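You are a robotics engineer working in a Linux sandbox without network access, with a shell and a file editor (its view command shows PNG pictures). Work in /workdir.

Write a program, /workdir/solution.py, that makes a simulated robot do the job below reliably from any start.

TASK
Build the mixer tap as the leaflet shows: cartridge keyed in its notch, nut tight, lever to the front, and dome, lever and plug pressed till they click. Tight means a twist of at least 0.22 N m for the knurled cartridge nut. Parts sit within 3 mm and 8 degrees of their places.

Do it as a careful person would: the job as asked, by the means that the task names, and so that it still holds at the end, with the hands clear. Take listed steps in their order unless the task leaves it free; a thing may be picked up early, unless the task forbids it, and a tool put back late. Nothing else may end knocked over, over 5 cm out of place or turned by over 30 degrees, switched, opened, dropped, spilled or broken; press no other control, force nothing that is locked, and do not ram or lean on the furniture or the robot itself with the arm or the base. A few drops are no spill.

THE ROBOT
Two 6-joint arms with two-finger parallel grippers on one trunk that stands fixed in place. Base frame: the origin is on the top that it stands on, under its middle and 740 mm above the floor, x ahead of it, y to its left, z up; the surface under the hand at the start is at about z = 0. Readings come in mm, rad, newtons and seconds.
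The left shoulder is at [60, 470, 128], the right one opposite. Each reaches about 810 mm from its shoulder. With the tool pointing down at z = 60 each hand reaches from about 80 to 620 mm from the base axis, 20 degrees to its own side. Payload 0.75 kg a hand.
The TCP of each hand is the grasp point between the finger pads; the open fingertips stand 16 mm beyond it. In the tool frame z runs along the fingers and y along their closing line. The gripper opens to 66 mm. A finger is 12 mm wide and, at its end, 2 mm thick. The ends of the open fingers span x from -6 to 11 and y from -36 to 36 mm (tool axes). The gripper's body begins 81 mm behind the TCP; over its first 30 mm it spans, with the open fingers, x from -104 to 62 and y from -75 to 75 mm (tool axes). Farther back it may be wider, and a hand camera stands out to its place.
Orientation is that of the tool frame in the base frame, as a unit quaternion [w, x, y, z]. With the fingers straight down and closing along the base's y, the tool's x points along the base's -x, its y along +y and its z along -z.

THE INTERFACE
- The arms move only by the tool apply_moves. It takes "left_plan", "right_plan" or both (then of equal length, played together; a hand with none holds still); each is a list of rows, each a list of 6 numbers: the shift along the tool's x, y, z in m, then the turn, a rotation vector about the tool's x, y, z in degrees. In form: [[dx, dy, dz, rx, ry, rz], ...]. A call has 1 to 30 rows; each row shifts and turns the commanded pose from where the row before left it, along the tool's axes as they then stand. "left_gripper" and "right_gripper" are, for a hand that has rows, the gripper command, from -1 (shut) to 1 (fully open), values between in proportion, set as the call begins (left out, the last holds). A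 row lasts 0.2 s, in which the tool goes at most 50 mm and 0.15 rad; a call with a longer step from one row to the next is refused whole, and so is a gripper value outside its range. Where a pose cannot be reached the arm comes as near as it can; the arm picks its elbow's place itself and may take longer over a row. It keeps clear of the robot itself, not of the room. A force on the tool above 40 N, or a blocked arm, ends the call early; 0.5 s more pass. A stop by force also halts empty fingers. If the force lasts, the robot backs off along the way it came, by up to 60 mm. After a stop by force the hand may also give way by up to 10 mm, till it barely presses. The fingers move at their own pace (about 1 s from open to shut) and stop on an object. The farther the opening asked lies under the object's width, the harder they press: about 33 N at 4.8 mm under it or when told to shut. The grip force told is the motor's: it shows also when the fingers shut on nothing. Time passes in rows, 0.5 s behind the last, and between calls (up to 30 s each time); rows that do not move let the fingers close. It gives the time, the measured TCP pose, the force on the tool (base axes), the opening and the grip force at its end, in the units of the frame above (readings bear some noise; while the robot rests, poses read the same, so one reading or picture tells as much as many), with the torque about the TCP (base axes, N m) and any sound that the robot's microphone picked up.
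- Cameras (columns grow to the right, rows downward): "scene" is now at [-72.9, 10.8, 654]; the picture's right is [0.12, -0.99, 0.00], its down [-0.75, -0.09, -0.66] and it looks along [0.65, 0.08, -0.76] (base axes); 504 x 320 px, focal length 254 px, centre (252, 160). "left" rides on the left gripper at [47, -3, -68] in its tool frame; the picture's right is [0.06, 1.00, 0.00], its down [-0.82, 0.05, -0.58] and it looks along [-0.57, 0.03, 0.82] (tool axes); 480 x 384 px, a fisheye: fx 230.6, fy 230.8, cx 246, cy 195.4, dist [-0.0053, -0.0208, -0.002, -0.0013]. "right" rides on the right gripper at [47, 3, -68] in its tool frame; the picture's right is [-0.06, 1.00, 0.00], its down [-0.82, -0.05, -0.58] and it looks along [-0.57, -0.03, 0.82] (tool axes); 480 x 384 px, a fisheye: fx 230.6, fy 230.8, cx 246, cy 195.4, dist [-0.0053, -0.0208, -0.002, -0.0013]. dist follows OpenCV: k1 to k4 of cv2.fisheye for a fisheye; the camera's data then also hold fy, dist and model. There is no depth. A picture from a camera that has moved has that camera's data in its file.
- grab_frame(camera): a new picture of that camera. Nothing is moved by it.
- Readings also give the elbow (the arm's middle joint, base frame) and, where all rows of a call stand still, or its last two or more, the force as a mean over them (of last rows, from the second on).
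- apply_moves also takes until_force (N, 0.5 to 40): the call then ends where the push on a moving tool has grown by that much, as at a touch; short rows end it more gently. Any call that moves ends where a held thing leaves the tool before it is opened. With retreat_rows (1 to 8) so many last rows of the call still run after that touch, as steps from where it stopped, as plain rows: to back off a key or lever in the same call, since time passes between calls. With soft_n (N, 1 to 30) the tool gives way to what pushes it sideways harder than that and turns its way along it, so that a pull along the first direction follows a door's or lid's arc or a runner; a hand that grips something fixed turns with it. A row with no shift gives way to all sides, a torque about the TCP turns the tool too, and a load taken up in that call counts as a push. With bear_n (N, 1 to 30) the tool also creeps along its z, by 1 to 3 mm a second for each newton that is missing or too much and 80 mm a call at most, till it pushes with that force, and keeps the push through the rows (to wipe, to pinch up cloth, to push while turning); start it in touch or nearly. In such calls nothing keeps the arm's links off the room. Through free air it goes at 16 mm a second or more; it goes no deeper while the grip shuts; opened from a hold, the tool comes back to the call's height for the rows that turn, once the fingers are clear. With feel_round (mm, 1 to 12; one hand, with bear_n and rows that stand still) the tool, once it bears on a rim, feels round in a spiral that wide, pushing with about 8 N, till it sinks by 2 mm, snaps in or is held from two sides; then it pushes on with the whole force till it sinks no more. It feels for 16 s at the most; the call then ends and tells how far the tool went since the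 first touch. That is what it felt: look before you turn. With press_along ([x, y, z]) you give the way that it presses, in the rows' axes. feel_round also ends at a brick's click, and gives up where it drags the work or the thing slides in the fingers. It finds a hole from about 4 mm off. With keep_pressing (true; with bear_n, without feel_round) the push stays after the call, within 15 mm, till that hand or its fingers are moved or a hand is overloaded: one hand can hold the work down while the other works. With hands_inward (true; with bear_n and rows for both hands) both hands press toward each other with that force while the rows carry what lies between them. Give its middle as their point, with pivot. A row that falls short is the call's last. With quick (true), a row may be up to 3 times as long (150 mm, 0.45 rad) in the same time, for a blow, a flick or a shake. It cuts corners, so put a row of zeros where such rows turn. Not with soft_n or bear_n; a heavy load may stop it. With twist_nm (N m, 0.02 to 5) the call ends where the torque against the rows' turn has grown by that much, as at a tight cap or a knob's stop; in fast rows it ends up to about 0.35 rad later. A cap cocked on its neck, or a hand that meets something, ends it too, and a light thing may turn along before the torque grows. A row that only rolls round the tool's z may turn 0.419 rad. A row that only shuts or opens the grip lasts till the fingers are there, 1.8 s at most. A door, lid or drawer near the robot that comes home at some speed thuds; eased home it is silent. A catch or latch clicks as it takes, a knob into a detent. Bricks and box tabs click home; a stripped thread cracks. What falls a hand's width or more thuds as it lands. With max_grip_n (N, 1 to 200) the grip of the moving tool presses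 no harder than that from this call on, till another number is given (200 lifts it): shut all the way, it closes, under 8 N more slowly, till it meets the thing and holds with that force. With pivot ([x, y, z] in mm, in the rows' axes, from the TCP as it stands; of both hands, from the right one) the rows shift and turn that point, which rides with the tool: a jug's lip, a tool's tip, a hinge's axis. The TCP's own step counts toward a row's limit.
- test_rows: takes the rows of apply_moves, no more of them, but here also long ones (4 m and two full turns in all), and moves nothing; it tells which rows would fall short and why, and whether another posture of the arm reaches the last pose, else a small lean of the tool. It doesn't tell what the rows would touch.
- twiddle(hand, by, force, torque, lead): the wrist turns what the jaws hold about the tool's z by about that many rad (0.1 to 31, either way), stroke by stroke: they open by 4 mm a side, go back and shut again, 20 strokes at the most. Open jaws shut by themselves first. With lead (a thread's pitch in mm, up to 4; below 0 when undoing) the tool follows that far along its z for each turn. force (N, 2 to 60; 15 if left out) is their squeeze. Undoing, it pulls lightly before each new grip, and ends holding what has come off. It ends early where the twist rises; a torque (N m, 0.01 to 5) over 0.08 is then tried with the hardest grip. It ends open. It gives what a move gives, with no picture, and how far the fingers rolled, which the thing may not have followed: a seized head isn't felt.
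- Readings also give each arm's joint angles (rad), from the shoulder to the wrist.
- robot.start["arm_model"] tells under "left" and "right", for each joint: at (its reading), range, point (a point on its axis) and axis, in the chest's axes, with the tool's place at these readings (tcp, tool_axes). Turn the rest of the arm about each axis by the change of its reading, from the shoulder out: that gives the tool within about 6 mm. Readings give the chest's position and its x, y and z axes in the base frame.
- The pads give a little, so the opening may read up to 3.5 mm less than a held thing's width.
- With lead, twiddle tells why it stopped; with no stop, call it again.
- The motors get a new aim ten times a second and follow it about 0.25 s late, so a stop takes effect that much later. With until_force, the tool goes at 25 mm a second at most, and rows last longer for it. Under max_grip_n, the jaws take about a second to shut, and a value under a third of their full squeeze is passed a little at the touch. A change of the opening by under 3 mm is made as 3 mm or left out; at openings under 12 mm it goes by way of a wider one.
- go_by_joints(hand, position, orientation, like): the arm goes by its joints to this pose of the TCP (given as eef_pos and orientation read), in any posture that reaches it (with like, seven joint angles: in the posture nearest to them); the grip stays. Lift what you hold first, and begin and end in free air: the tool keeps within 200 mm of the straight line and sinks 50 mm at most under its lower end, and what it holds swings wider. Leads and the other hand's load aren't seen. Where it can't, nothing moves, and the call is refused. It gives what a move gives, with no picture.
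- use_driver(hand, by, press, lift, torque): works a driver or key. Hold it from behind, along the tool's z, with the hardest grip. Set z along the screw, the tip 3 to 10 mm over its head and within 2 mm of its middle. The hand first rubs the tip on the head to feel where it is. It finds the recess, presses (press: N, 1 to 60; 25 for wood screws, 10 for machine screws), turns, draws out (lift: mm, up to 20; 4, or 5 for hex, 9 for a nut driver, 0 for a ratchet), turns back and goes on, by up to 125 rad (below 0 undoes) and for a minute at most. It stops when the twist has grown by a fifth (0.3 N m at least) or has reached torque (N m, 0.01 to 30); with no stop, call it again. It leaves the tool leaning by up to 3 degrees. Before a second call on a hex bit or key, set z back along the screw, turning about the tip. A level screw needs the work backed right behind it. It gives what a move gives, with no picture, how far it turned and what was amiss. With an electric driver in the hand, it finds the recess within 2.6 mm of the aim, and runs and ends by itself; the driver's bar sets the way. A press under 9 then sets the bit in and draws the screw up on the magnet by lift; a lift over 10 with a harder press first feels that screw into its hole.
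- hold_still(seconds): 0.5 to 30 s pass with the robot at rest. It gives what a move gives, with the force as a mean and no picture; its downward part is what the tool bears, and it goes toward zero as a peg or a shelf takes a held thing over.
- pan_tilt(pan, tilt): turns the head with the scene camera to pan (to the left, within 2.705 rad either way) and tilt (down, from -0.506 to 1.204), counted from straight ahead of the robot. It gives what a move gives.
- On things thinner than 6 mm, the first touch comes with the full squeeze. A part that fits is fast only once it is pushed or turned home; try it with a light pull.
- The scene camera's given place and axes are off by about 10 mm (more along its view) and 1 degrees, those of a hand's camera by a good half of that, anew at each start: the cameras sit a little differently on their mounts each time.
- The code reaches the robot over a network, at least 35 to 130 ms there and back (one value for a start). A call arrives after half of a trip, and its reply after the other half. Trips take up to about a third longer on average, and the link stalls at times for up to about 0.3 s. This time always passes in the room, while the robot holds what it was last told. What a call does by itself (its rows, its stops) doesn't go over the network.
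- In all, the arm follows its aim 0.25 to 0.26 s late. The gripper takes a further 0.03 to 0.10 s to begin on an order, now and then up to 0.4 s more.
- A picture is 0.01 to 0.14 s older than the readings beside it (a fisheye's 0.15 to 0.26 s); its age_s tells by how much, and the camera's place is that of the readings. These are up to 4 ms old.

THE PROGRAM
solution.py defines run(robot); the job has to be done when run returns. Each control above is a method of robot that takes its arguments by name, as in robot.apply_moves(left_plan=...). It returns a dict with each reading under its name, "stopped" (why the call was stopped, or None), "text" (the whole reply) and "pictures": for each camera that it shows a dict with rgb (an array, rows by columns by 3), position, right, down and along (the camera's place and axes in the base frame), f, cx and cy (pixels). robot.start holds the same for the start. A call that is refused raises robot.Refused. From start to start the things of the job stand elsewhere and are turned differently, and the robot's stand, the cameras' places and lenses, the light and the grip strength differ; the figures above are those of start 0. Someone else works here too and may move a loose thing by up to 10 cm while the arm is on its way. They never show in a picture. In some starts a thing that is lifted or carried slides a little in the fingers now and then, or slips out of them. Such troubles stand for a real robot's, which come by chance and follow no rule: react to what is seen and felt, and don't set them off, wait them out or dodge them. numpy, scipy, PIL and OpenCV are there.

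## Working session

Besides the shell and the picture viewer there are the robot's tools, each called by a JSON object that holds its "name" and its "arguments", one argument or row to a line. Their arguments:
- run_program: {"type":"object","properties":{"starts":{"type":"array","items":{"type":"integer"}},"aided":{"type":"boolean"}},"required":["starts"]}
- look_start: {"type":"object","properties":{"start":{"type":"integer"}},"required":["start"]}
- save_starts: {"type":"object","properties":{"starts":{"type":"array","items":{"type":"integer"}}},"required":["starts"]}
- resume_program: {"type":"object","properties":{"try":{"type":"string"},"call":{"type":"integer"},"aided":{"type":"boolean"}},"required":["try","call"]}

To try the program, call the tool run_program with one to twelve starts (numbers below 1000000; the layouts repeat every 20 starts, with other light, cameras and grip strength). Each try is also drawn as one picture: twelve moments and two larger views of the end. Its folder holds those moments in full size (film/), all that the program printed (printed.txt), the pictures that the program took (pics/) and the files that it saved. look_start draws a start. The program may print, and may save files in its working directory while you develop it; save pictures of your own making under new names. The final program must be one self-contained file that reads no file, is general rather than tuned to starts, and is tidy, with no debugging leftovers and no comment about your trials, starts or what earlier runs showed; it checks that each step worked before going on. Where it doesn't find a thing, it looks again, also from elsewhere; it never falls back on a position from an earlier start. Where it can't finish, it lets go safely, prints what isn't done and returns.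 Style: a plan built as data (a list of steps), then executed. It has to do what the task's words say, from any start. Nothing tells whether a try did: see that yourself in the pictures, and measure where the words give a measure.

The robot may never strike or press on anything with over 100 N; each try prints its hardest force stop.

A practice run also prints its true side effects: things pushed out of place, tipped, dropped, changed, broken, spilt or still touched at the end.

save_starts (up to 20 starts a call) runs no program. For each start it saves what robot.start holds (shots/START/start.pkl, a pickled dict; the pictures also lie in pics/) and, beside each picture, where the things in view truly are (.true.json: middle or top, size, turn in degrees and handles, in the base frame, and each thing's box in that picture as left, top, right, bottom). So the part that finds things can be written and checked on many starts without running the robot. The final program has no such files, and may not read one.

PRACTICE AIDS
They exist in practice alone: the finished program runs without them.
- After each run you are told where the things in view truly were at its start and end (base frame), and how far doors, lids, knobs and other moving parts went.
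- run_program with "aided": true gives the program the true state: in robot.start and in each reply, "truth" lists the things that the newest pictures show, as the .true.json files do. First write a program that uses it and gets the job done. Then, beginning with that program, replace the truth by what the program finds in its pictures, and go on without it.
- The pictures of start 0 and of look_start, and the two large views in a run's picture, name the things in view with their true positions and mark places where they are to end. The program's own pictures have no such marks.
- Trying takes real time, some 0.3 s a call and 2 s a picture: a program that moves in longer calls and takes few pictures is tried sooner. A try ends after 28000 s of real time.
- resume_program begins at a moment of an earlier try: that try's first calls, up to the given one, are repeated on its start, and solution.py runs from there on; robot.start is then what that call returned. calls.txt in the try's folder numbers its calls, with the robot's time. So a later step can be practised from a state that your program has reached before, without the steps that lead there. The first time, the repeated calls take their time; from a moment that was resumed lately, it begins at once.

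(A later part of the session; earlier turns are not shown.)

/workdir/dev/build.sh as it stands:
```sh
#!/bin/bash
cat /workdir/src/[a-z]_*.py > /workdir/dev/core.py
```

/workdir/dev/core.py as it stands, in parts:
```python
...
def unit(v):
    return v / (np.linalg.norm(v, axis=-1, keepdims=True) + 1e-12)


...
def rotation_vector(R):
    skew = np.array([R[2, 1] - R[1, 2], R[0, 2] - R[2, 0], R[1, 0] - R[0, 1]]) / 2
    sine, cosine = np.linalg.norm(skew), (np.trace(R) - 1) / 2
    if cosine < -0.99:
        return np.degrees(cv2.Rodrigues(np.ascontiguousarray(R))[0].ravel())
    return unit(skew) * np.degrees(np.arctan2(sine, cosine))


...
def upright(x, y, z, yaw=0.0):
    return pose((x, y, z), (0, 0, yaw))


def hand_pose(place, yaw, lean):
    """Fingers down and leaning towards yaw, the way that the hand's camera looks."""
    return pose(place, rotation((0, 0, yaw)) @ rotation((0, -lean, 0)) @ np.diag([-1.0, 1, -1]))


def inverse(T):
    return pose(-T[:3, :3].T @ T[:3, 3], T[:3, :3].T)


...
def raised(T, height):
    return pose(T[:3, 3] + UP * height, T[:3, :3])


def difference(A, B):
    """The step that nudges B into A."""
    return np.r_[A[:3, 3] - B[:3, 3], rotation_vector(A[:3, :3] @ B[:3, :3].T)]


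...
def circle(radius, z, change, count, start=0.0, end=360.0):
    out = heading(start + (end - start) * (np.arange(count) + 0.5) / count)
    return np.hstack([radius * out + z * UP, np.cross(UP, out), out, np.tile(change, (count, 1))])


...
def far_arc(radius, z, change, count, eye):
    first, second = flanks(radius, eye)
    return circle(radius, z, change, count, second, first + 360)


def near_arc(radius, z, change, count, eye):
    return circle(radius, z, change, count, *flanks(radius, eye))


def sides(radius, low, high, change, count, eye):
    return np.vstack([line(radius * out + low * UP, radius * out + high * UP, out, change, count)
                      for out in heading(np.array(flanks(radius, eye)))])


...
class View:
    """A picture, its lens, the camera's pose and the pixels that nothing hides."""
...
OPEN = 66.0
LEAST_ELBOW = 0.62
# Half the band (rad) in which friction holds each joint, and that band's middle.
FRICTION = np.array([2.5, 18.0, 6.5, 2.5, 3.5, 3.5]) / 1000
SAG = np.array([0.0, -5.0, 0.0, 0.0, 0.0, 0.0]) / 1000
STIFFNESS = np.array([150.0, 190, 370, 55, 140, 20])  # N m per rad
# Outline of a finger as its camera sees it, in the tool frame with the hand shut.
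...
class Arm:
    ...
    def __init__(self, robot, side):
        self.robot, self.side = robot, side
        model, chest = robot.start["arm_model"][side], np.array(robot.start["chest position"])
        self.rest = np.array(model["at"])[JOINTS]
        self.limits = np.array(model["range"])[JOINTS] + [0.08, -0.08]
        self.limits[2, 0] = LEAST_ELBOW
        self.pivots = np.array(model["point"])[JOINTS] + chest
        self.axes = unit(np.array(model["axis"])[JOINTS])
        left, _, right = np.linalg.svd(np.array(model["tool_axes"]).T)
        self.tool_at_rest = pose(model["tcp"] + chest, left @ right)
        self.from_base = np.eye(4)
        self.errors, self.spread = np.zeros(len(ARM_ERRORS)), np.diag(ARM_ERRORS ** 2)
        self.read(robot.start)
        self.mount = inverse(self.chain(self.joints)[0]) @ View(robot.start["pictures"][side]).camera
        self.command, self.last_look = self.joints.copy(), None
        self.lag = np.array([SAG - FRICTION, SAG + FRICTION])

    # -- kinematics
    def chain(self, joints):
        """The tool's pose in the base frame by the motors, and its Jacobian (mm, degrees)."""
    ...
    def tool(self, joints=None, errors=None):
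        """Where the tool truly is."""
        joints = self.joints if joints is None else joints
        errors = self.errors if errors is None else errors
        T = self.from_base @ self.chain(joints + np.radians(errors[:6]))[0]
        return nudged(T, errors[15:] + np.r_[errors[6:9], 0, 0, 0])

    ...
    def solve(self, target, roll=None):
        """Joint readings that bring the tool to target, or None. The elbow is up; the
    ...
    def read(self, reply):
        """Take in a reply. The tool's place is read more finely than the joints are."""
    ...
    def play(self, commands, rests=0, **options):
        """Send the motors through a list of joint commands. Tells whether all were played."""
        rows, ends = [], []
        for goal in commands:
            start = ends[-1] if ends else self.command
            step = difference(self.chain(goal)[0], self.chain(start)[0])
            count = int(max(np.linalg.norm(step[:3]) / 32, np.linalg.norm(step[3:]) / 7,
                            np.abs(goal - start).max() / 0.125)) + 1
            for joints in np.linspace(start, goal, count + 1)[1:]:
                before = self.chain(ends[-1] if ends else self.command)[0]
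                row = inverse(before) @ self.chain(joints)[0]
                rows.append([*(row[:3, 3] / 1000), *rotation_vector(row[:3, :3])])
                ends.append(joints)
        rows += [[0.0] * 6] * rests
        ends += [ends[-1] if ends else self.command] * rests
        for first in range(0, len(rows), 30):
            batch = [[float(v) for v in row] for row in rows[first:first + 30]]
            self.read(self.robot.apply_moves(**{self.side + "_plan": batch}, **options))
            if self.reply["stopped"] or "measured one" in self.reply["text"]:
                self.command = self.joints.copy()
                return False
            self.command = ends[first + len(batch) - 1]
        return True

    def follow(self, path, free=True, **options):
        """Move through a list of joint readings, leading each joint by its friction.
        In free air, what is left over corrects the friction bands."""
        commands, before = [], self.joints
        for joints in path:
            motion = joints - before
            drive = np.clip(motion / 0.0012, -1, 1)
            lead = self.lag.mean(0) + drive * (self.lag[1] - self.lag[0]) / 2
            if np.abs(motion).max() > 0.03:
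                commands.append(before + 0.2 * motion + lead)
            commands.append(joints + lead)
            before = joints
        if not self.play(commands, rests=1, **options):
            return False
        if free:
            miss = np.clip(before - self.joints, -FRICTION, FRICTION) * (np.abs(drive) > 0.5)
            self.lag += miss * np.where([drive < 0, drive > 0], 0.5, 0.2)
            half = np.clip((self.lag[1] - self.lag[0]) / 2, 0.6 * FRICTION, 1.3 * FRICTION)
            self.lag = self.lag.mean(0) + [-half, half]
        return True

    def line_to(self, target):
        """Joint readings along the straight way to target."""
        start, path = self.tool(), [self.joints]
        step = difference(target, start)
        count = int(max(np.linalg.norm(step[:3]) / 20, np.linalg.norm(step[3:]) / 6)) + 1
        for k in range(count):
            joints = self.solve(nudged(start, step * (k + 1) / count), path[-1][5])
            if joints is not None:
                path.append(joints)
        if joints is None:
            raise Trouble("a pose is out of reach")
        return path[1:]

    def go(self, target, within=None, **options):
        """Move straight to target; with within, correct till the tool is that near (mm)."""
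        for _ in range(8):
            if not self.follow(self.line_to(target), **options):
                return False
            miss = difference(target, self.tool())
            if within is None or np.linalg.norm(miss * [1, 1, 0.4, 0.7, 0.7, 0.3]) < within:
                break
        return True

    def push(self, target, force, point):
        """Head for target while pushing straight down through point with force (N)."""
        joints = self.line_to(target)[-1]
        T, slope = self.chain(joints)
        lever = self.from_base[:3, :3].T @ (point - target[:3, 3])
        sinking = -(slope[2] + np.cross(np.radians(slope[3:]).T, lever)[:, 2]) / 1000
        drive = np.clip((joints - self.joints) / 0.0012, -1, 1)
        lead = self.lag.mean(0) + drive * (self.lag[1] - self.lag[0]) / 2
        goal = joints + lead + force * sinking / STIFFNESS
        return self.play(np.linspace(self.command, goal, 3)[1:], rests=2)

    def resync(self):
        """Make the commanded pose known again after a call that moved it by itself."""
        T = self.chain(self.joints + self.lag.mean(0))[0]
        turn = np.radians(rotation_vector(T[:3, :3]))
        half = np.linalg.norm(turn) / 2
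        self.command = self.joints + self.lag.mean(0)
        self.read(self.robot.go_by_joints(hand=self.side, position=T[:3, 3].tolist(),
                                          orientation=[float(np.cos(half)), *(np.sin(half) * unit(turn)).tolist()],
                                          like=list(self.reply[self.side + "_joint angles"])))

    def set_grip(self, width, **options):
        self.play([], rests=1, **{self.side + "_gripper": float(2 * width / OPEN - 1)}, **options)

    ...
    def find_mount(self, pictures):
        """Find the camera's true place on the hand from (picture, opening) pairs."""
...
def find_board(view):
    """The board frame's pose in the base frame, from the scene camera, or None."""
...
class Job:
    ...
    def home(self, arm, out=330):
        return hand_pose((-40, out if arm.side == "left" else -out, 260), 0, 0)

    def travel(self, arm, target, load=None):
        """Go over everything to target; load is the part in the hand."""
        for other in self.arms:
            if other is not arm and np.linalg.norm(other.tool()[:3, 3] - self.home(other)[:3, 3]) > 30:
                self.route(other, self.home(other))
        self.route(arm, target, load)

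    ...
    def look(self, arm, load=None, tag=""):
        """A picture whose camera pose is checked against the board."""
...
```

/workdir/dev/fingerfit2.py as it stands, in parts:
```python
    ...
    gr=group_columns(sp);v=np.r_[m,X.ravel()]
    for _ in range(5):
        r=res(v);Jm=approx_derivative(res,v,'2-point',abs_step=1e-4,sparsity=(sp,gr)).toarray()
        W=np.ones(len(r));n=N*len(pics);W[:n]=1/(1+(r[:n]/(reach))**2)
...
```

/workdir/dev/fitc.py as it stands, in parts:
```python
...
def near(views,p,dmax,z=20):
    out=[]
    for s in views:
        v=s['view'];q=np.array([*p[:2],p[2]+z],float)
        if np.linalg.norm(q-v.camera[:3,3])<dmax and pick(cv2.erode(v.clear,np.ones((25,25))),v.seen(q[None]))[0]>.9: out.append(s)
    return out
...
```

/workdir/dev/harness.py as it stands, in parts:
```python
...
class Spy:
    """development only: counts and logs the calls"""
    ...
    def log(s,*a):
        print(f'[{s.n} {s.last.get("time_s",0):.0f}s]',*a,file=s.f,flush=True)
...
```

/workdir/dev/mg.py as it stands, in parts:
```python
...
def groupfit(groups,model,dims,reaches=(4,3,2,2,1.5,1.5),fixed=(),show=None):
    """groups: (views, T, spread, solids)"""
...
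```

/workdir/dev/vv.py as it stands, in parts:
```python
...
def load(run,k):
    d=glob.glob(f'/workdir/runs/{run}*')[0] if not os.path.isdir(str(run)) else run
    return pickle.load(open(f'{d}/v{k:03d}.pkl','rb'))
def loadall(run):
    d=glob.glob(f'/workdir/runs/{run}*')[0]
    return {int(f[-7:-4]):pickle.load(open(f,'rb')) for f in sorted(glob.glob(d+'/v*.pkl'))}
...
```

View /tmp/a.png

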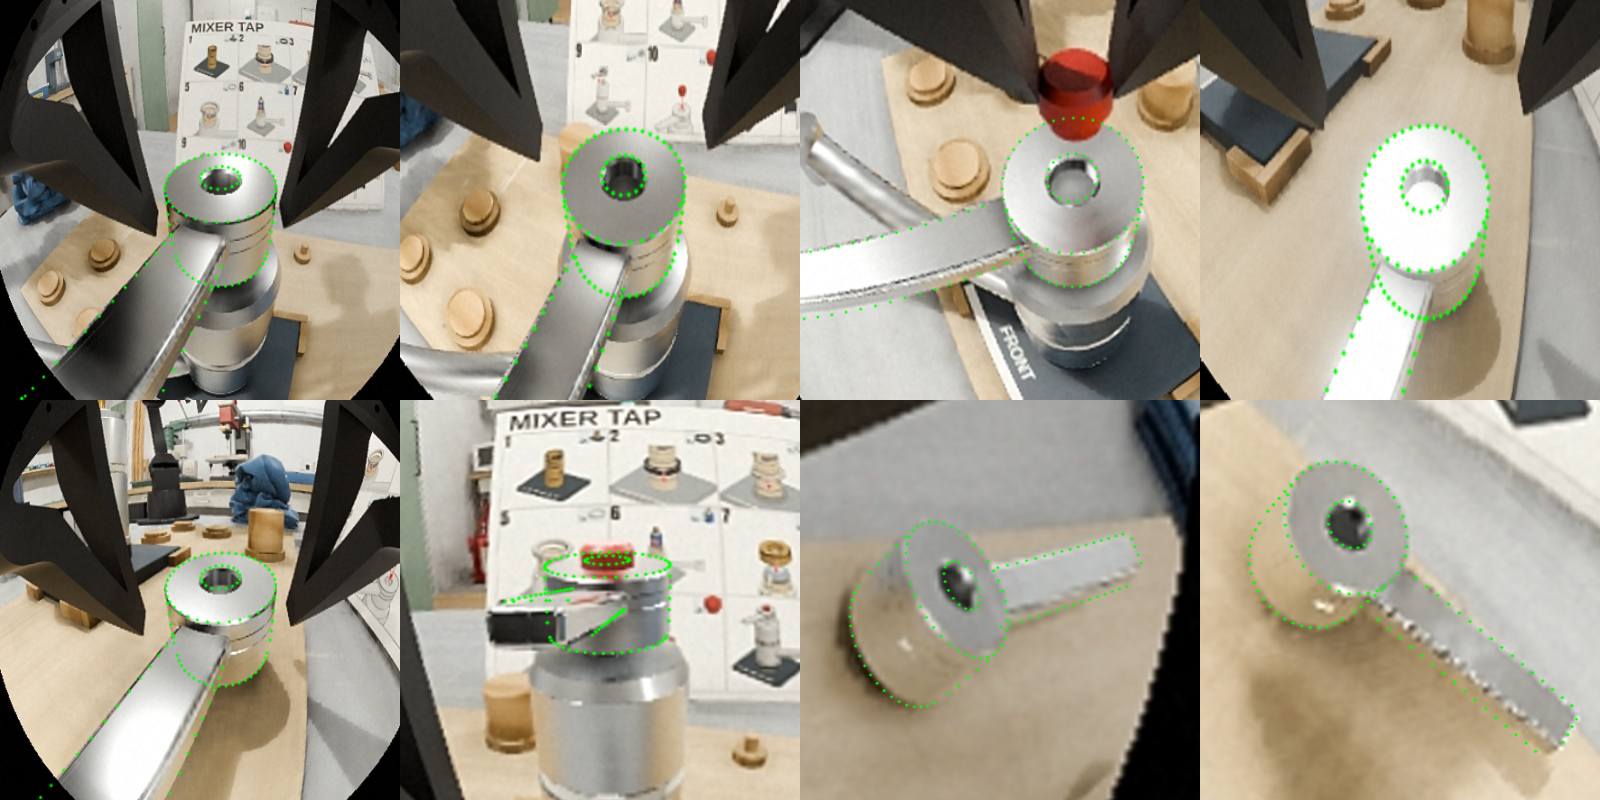

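```bash
cd /workdir/dev; cat > /tmp/s.py <<'EOF'
import sys; sys.path.insert(0,'/workdir/dev')
from mg import *
import shutil
S=loadall('026');S3=loadall('023');S1=loadall('021');S2=loadall('022');S4=loadall('024')
flat=(2,2,.01,.01,.01,.01)
def plug(eye,r,z0,z1,rt,zt,rs):
    return np.vstack([far_arc(rt,zt,-REDDER,8,eye)[1:-1],near_arc(r,z0,-REDDER,12,eye)[[0,1,2,-3,-2,-1]],sides(r,7.5,11,-REDDER,3,eye),far_arc(r,z1,-REDDER,12,eye)[[0,1,-2,-1]],near_arc(r,z1,CHANGED,10,eye),near_arc(rt,zt,CHANGED,8,eye),near_arc(rs,0,-REDDER,8,eye)[1:-1]])
G=[([S[k] for k in(11,12,13)]+near(V,(66,-244,12),200,8),upright(66,-244,12),flat),([S[21],S[22]],upright(0,0,166),(1,1,.5,.01,.01,.01))]
groupfit(G,plug,dict(r=8.9,z0=6.5,z1=11.5,rt=7,zt=14,rs=5.5),show=((0,1,2,-2),(0,0,7),18));A=cv2.imread('/tmp/a.png')
def nut(eye,r,rt,zt,rh,zh,rb,rr):
    return np.vstack([circle(rh,zh,CHANGED,30),far_arc(rt,zt,CHANGED,24,eye),near_arc(rr,zt,CHANGED,16,eye),near_arc(rb,0,CHANGED,18,eye),sides(r,2,17,CHANGED,3,eye)])
print({k:s['tag'] for k,s in S1.items()})
G=[([S1[k] for k in(1,2,3)]+near(V,(-30,-220,12),220,10)[:10],upright(-30,-220,12),flat),([S2[6]],upright(0,0,116),(1,1,.3,.01,.01,.01))]
groupfit(G,nut,dict(r=24.9,rt=24.5,zt=19,rh=12.56,zh=19,rb=24.5,rr=24.5),show=((0,2,5,-1),(0,0,10),36));B=cv2.imread('/tmp/a.png')
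def dome(eye,r,z1,r2,z2,rh,zh,rb):
    return np.vstack([circle(rh,zh,CHANGED,30),far_arc(r2,z2,CHANGED,22,eye),near_arc(r2,z2,CHANGED,16,eye),near_arc(r,z1,CHANGED,22,eye),near_arc(rb,0,CHANGED,16,eye),sides(r,4,33,CHANGED,5,eye)])
G=[([S3[k] for k in(1,2,3)]+near(V,(55,-135,12),220,25)[:10],upright(55,-135,12),flat),([S3[11],S3[12]],upright(0,0,98.5),(1,1,.5,.01,.01,.01))]
groupfit(G,dome,dict(r=29,z1=36.1,r2=26.2,z2=42.4,rh=13.3,zh=46.5,rb=29),show=((0,2,5,-1),(0,0,25),45));C=cv2.imread('/tmp/a.png')
cv2.imwrite('/tmp/a.png',np.vstack([A,B,C]))
EOF
python3 /tmp/s.py
```

```text
{'r': (8.84, 0.05), 'z0': (6.7, 0.3), 'z1': (12.52, 0.15), 'rt': (6.96, 0.07), 'zt': (14.68, 0.12), 'rs': (5.8, 0.15)} hits 325 of 460
  group 0 8 [  65.74 -244.07   12.  ] tilt 0.0 yaw -0.0
  group 1 2 [ -0.92   0.08 165.86] tilt 0.0 yaw 0.0
{1: 'spot nut', 2: 'spot nut', 3: 'spot nut', 4: 'hold nut', 5: 'hold nut', 6: 'hold nut', 7: 'hold nut', 8: 'before release', 9: 'released', 10: 'after', 11: '', 12: '', 13: '', 14: '', 15: '', 16: '', 17: '', 18: ''}
{'r': (24.45, 0.11), 'rt': (24.77, 0.1), 'zt': (18.87, 0.15), 'rh': (12.5, 0.05), 'zh': (19.25, 0.11), 'rb': (24.42, 0.07), 'rr': (24.59, 0.08)} hits 510 of 640
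  group 0 6 [ -29.9  -220.16   12.  ] tilt 0.0 yaw 0.0
  group 1 1 [ -0.95   0.06 115.99] tilt 0.0 yaw 0.0
{'r': (29.08, 0.06), 'z1': (36.03, 0.09), 'r2': (26.03, 0.04), 'z2': (42.03, 0.07), 'rh': (13.34, 0.04), 'zh': (46.07, 0.07), 'rb': (28.76, 0.08)} hits 1096 of 1451
  group 0 11 [  54.98 -134.94   12.  ] tilt 0.0 yaw 0.0
  group 1 2 [-0.35  0.31 98.71] tilt 0.0 yaw 0.0
```

View /tmp/a.png

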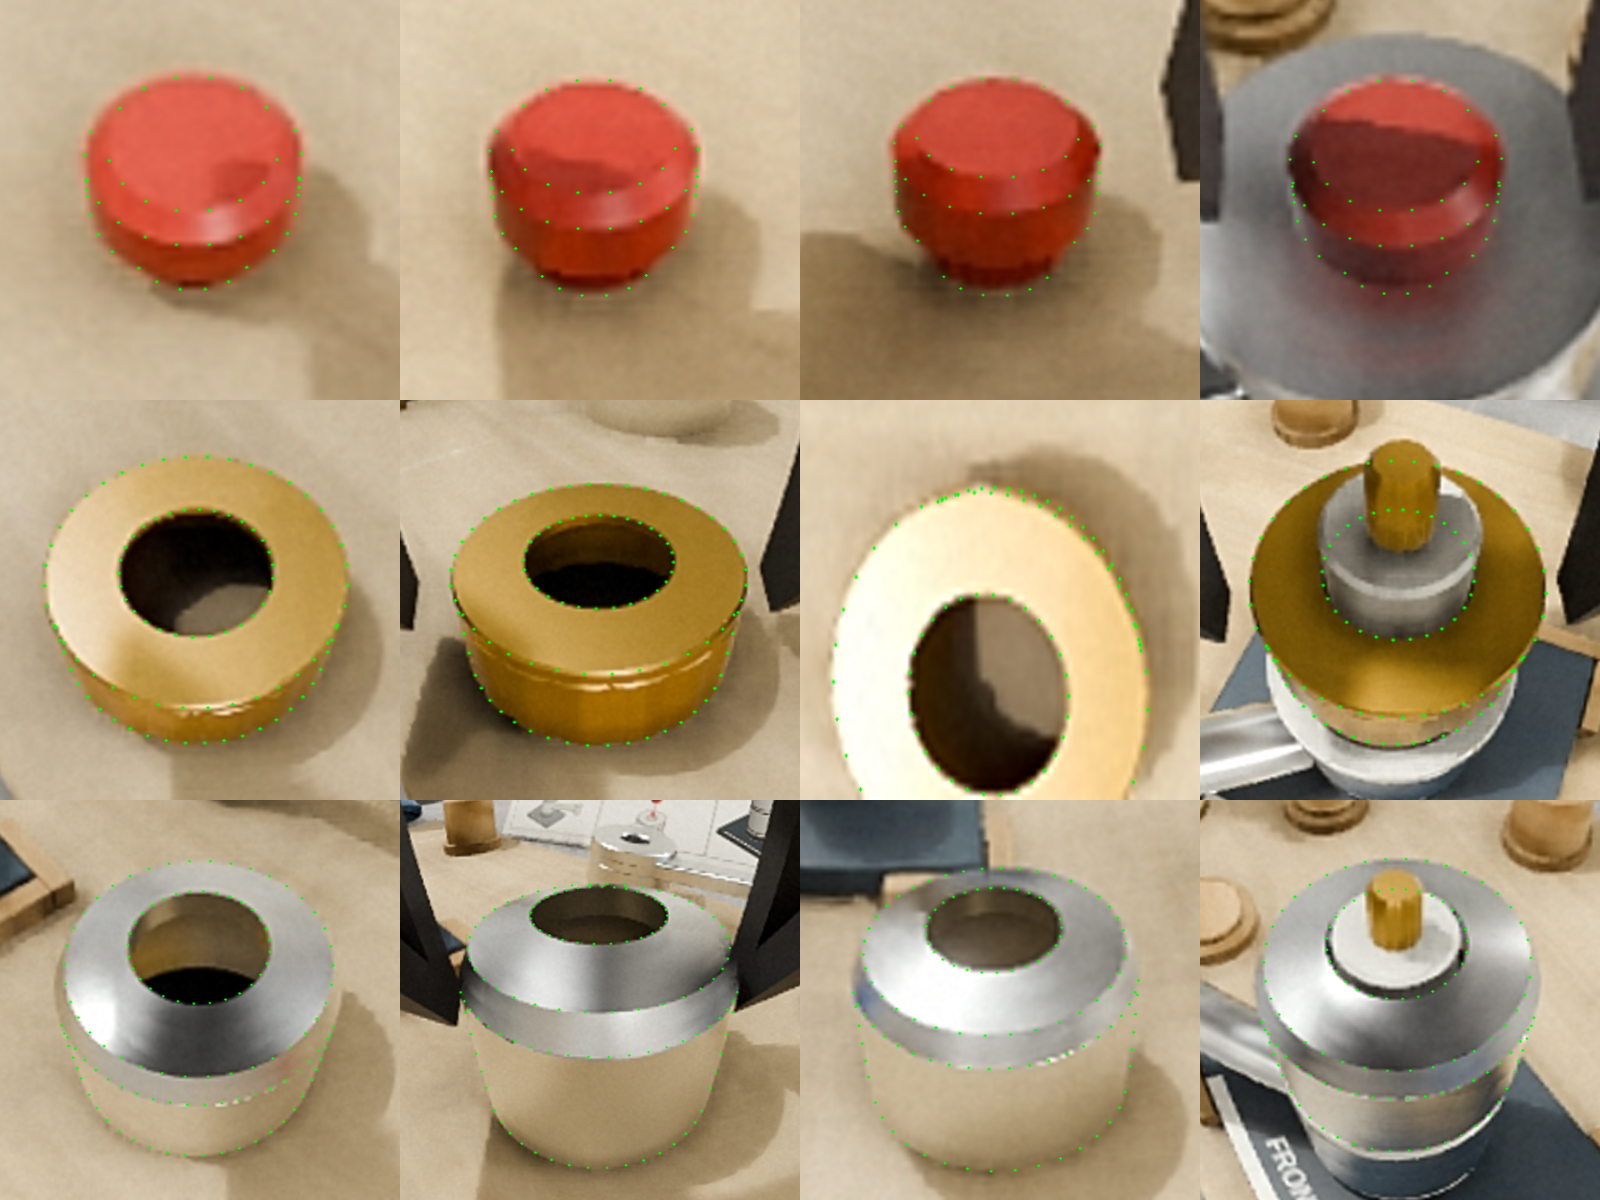

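```bash
cd /workdir/dev; cat prep.py t1.py; python3 -c "
import pickle,sys
from core import *
S=pickle.load(open('starts.pkl','rb'));print(type(S),len(S),{k:type(v) for k,v in (S[0] if isinstance(S,list) else list(S.values())[0]).items()})
V=pickle.load(open('V0.pkl','rb'));print(V[0].keys())
import json;print(json.dumps(S[0]['truth'][:12]))
"
```

```text
# registered start views of all saved starts, with true part poses
from vv import *
import json
class R: pass
OUT=[]
for i in range(20):
    r=R();r.start=pickle.load(open(f'../shots/{i}/start.pkl','rb'))
    B=find_board(View(r.start['pictures']['scene']))
    th=json.load(open(f'../shots/{i}/pics/000_scene.true.json'))['things']
    for h in('left','right'):
        a=Arm(r,h);a.from_base=inverse(B);a.find_mount([(r.start['pictures'][h],66)])
        r.grab_frame=lambda camera:r.start
        v=a.snap();ok=a.register(v,board_outline(v.camera[:3,3]),[drum(22,24,125)])
        OUT.append(dict(view=v,pic=r.start['pictures'][h],truth=th,start=i,side=h))
pickle.dump(OUT,open('starts.pkl','wb'))
from vv import *
import time
S=loadall('007')
TR={'black ring':[(-30,135,20)],'white ring':[(-30,230,20),(55,190,20)],'spout':[(145,104,17)],'cartridge':[(-31,-126,12)],'nut':[(-30,-220,12)],'dome':[(55,-135,12)],'lever':[(145,-65,19)],'plug':[(66,-244,12)]}
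places=grid(np.arange(-120.,230,4),span(340,4),[15])
for k in (3,4,21,22,5,23):
    v=S[k]['view'];clear=v.without([drum(22,24,125)])
    for name in KINDS:
        t=time.time();c=candidates(v,name,places,clear)
        print(k,name,f'{time.time()-t:.1f}s',' | '.join(f"{'*' if min(np.linalg.norm(T[:3,3]-p) for p in TR[name])<10 else ''}{T[:3,3].round().astype(int)} {yaw_of(T):.0f} {f.hits:.0f} {f.share:.2f}" for T,f in c))
<class 'list'> 40 {'view': <class 'core.View'>, 'pic': <class 'dict'>, 'truth': <class 'list'>, 'start': <class 'int'>, 'side': <class 'str'>}
dict_keys(['tag', 'pic', 'truth', 'n', 'view', 'side', 'tool', 'width', 'q', 'f0'])
[{"name": "black base ring", "centre": [245.0, 145.0, 26.0], "size": [55.0, 55.0, 12.0], "yaw": -90.0, "tilt": 0, "foot_top_z": [20.0, 32.0], "box": [199, 208, 221, 229]}, {"name": "white slide ring", "centre": [245.0, 240.0, 23.0], "size": [55.0, 55.0, 6.0], "yaw": -90.0, "tilt": 0, "foot_top_z": [20.0, 26.0], "box": [165, 206, 187, 225]}, {"name": "white slide ring", "centre": [330.0, 200.0, 23.0], "size": [55.0, 55.0, 6.0], "yaw": -90.0, "tilt": 0, "foot_top_z": [20.0, 26.0], "box": [188, 183, 208, 200]}, {"name": "swivel spout", "centre": [420.0, 187.0, 60.0], "size": [198.0, 56.0, 85.0], "yaw": 90.0, "tilt": 3, "foot_top_z": [14.0, 107.0], "box": [173, 147, 240, 178]}, {"name": "blue tap cartridge", "centre": [244.0, -116.0, 47.0], "size": [34.0, 38.0, 69.0], "yaw": -55.0, "tilt": 0, "foot_top_z": [12.0, 81.0], "box": [298, 216, 314, 236]}, {"name": "knurled cartridge nut", "centre": [245.0, -210.0, 22.0], "size": [48.0, 48.0, 19.0], "yaw": -90.0, "tilt": 0, "foot_top_z": [12.0, 31.0], "box": [331, 222, 351, 243]}, {"name": "chrome dome", "centre": [330.0, -125.0, 35.0], "size": [56.0, 56.0, 46.0], "yaw": -90.0, "tilt": 0,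 "foot_top_z": [12.0, 58.0], "box": [297, 188, 320, 212]}, {"name": "tap lever", "centre": [420.0, -93.0, 37.0], "size": [42.0, 116.0, 38.0], "yaw": 0.0, "tilt": 4, "foot_top_z": [14.0, 60.0], "box": [278, 166, 317, 181]}, {"name": "red lever plug", "centre": [341.0, -234.0, 19.0], "size": [18.0, 18.0, 14.0], "yaw": -95.0, "tilt": 0, "foot_top_z": [12.0, 26.0], "box": [342, 199, 349, 206]}, {"name": "tap body", "centre": [275.0, 10.0, 68.0], "size": [130.0, 110.0, 112.0], "yaw": -90.0, "tilt": 0, "foot_top_z": [12.0, 124.0], "box": [234, 187, 283, 235]}, {"name": "tap parts board", "centre": [330.0, 10.0, 28.0], "size": [580.0, 260.0, 56.0], "yaw": -90.0, "tilt": 0, "foot_top_z": [0.0, 56.0], "box": [151, 159, 369, 254]}, {"name": "mixer tap leaflet", "centre": [619.0, -17.0, 133.0], "size": [420.0, 193.0, 265.0], "yaw": -78.0, "tilt": 0, "foot_top_z": [0.0, 265.0], "box": [216, 59, 342, 159]}]
```

```bash
cd /workdir; mkdir -p old && cp -r src old/src1 && python3 - <<'EOF'
s=open('src/c_arm.py').read()
s=s.replace('''# Half the band (rad) in which friction holds each joint, and that band's middle.
FRICTION = np.array([2.5, 18.0, 6.5, 2.5, 3.5, 3.5]) / 1000
SAG = np.array([0.0, -5.0, 0.0, 0.0, 0.0, 0.0]) / 1000
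''','''# How far (rad) a joint trails its command: by friction, and for each metre of the hand's
# lever about it by friction under load and by sag.
FRICTION = np.array([2.4, 6.3, 5.8, 2.8, 3.8, 2.8]) / 1000
LOAD_FRICTION = np.array([0.0, 26, 0, 0, 0, 0]) / 1000
SAG = np.array([0.0, 44, 21, 42, 25, 0]) / 1000
''')
s=s.replace('''        self.command, self.last_look = self.joints.copy(), None
        self.lag = np.array([SAG - FRICTION, SAG + FRICTION])
''','''        self.command, self.anchored = self.joints.copy(), False
        self.drift, self.last_look = np.zeros(6), None
''')
a=s.index('    def follow(');b=s.index('    def line_to(')
s=s[:a]+'''    def command_for(self, joints, motion):
        """The command under which the arm, moving that way, comes to rest at joints."""
        slope = self.chain(joints)[1]
        lever = slope[2] / 1000
        friction = np.clip(motion / 0.0012, -1, 1) * (FRICTION + LOAD_FRICTION * np.abs(lever))
        return joints + friction + SAG * lever + np.linalg.solve(slope, self.drift)

    def follow(self, path, free=True, **options):
        """Move through a list of joint readings. In free air, what is missed at the end
        corrects later commands."""
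        commands = []
        for before, joints in zip([self.joints, *path], path):
            motion = joints - before
            if np.abs(motion).max() > 0.03:
                commands.append(self.command_for(before + 0.2 * motion, motion))
            commands.append(self.command_for(joints, motion))
        if not self.play(commands, rests=1, **options):
            return False
        if free:
            miss = difference(self.chain(path[-1])[0], self.chain(self.joints)[0])
            self.drift = np.clip(self.drift + 0.7 * miss, -MOST_DRIFT, MOST_DRIFT)
        return True

'''+s[b:]
s=s.replace("STIFFNESS =","MOST_DRIFT = np.array([5.0, 5, 9, 1.5, 1.5, 1.5])\nSTIFFNESS =")
s=s.replace("for _ in range(8):\n            if not self.follow","for _ in range(5):\n            if not self.follow")
s=s.replace("[1, 1, 0.4, 0.7, 0.7, 0.3]","[1, 1, 0.7, 0.7, 0.7, 0.3]")
s=s.replace('''        drive = np.clip((joints - self.joints) / 0.0012, -1, 1)
        lead = self.lag.mean(0) + drive * (self.lag[1] - self.lag[0]) / 2
        goal = joints + lead + force * sinking / STIFFNESS
''','''        goal = self.command_for(joints, joints - self.joints) + force * sinking / STIFFNESS
''')
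a=s.index('    def resync(');b=s.index('    def set_grip(')
s=s[:a]+'''    def anchor(self):
        """Rows are steps from the commanded pose, which a stop leaves unknown: set it anew."""
        self.drift, self.anchored = np.zeros(6), True
        self.command = self.command_for(self.joints, np.zeros(6))
        T = self.chain(self.command)[0]
        turn = np.radians(rotation_vector(T[:3, :3]))
        half = np.linalg.norm(turn) / 2
        self.read(self.robot.go_by_joints(
            hand=self.side, position=T[:3, 3].tolist(), like=list(self.reply[self.side + "_joint angles"]),
            orientation=np.r_[np.cos(half), np.sin(half) * unit(turn)].tolist()))

'''+s[b:]
s=s.replace("                self.command = self.joints.copy()\n                return False","                self.command, self.anchored = self.joints.copy(), False\n                return False")
open('src/c_arm.py','w').write(s)
EOF
bash dev/build.sh
cat > solution.py <<'EOF'
import sys; sys.path.insert(0,'/workdir/dev')
from core import *
from harness import *
def run(robot):
    robot=Spy(robot);job=Job(robot)
    board=find_board(View(robot.start["pictures"]["scene"]))
    for arm in job.arms:
        arm.from_base=inverse(board)
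        arm.find_mount([(robot.start["pictures"][arm.side],OPEN)])
        job.look(arm,tag='start');arm.anchor()
    for arm in job.arms: arm.follow([arm.solve(job.home(arm))])
    for arm,way in zip(job.arms,(1,-1)):
        for place,yaw,lean in (((-10,190,220),0,0),((110,190,200),0,5),((80,230,200),-70,0),((70,90,200),-50,10),((-20,70,210),-30,5)):
            T=hand_pose(np.array(place)*[1,way,1],yaw*way,lean)
            if arm.solve(T) is None: robot.log('unreachable',place);continue
            job.travel(arm,T);robot.log('   miss',difference(T,arm.tool()),arm.drift)
            job.look(arm,tag='survey')
        for dz in (-10,-5,-3,3,-8):
            T=raised(T,dz);arm.go(T);robot.log('   small',dz,difference(T,arm.tool()),arm.drift)
    pickle.dump(robot.start['truth'],open('truth.pkl','wb'))
EOF
```

```text
(no output)
```

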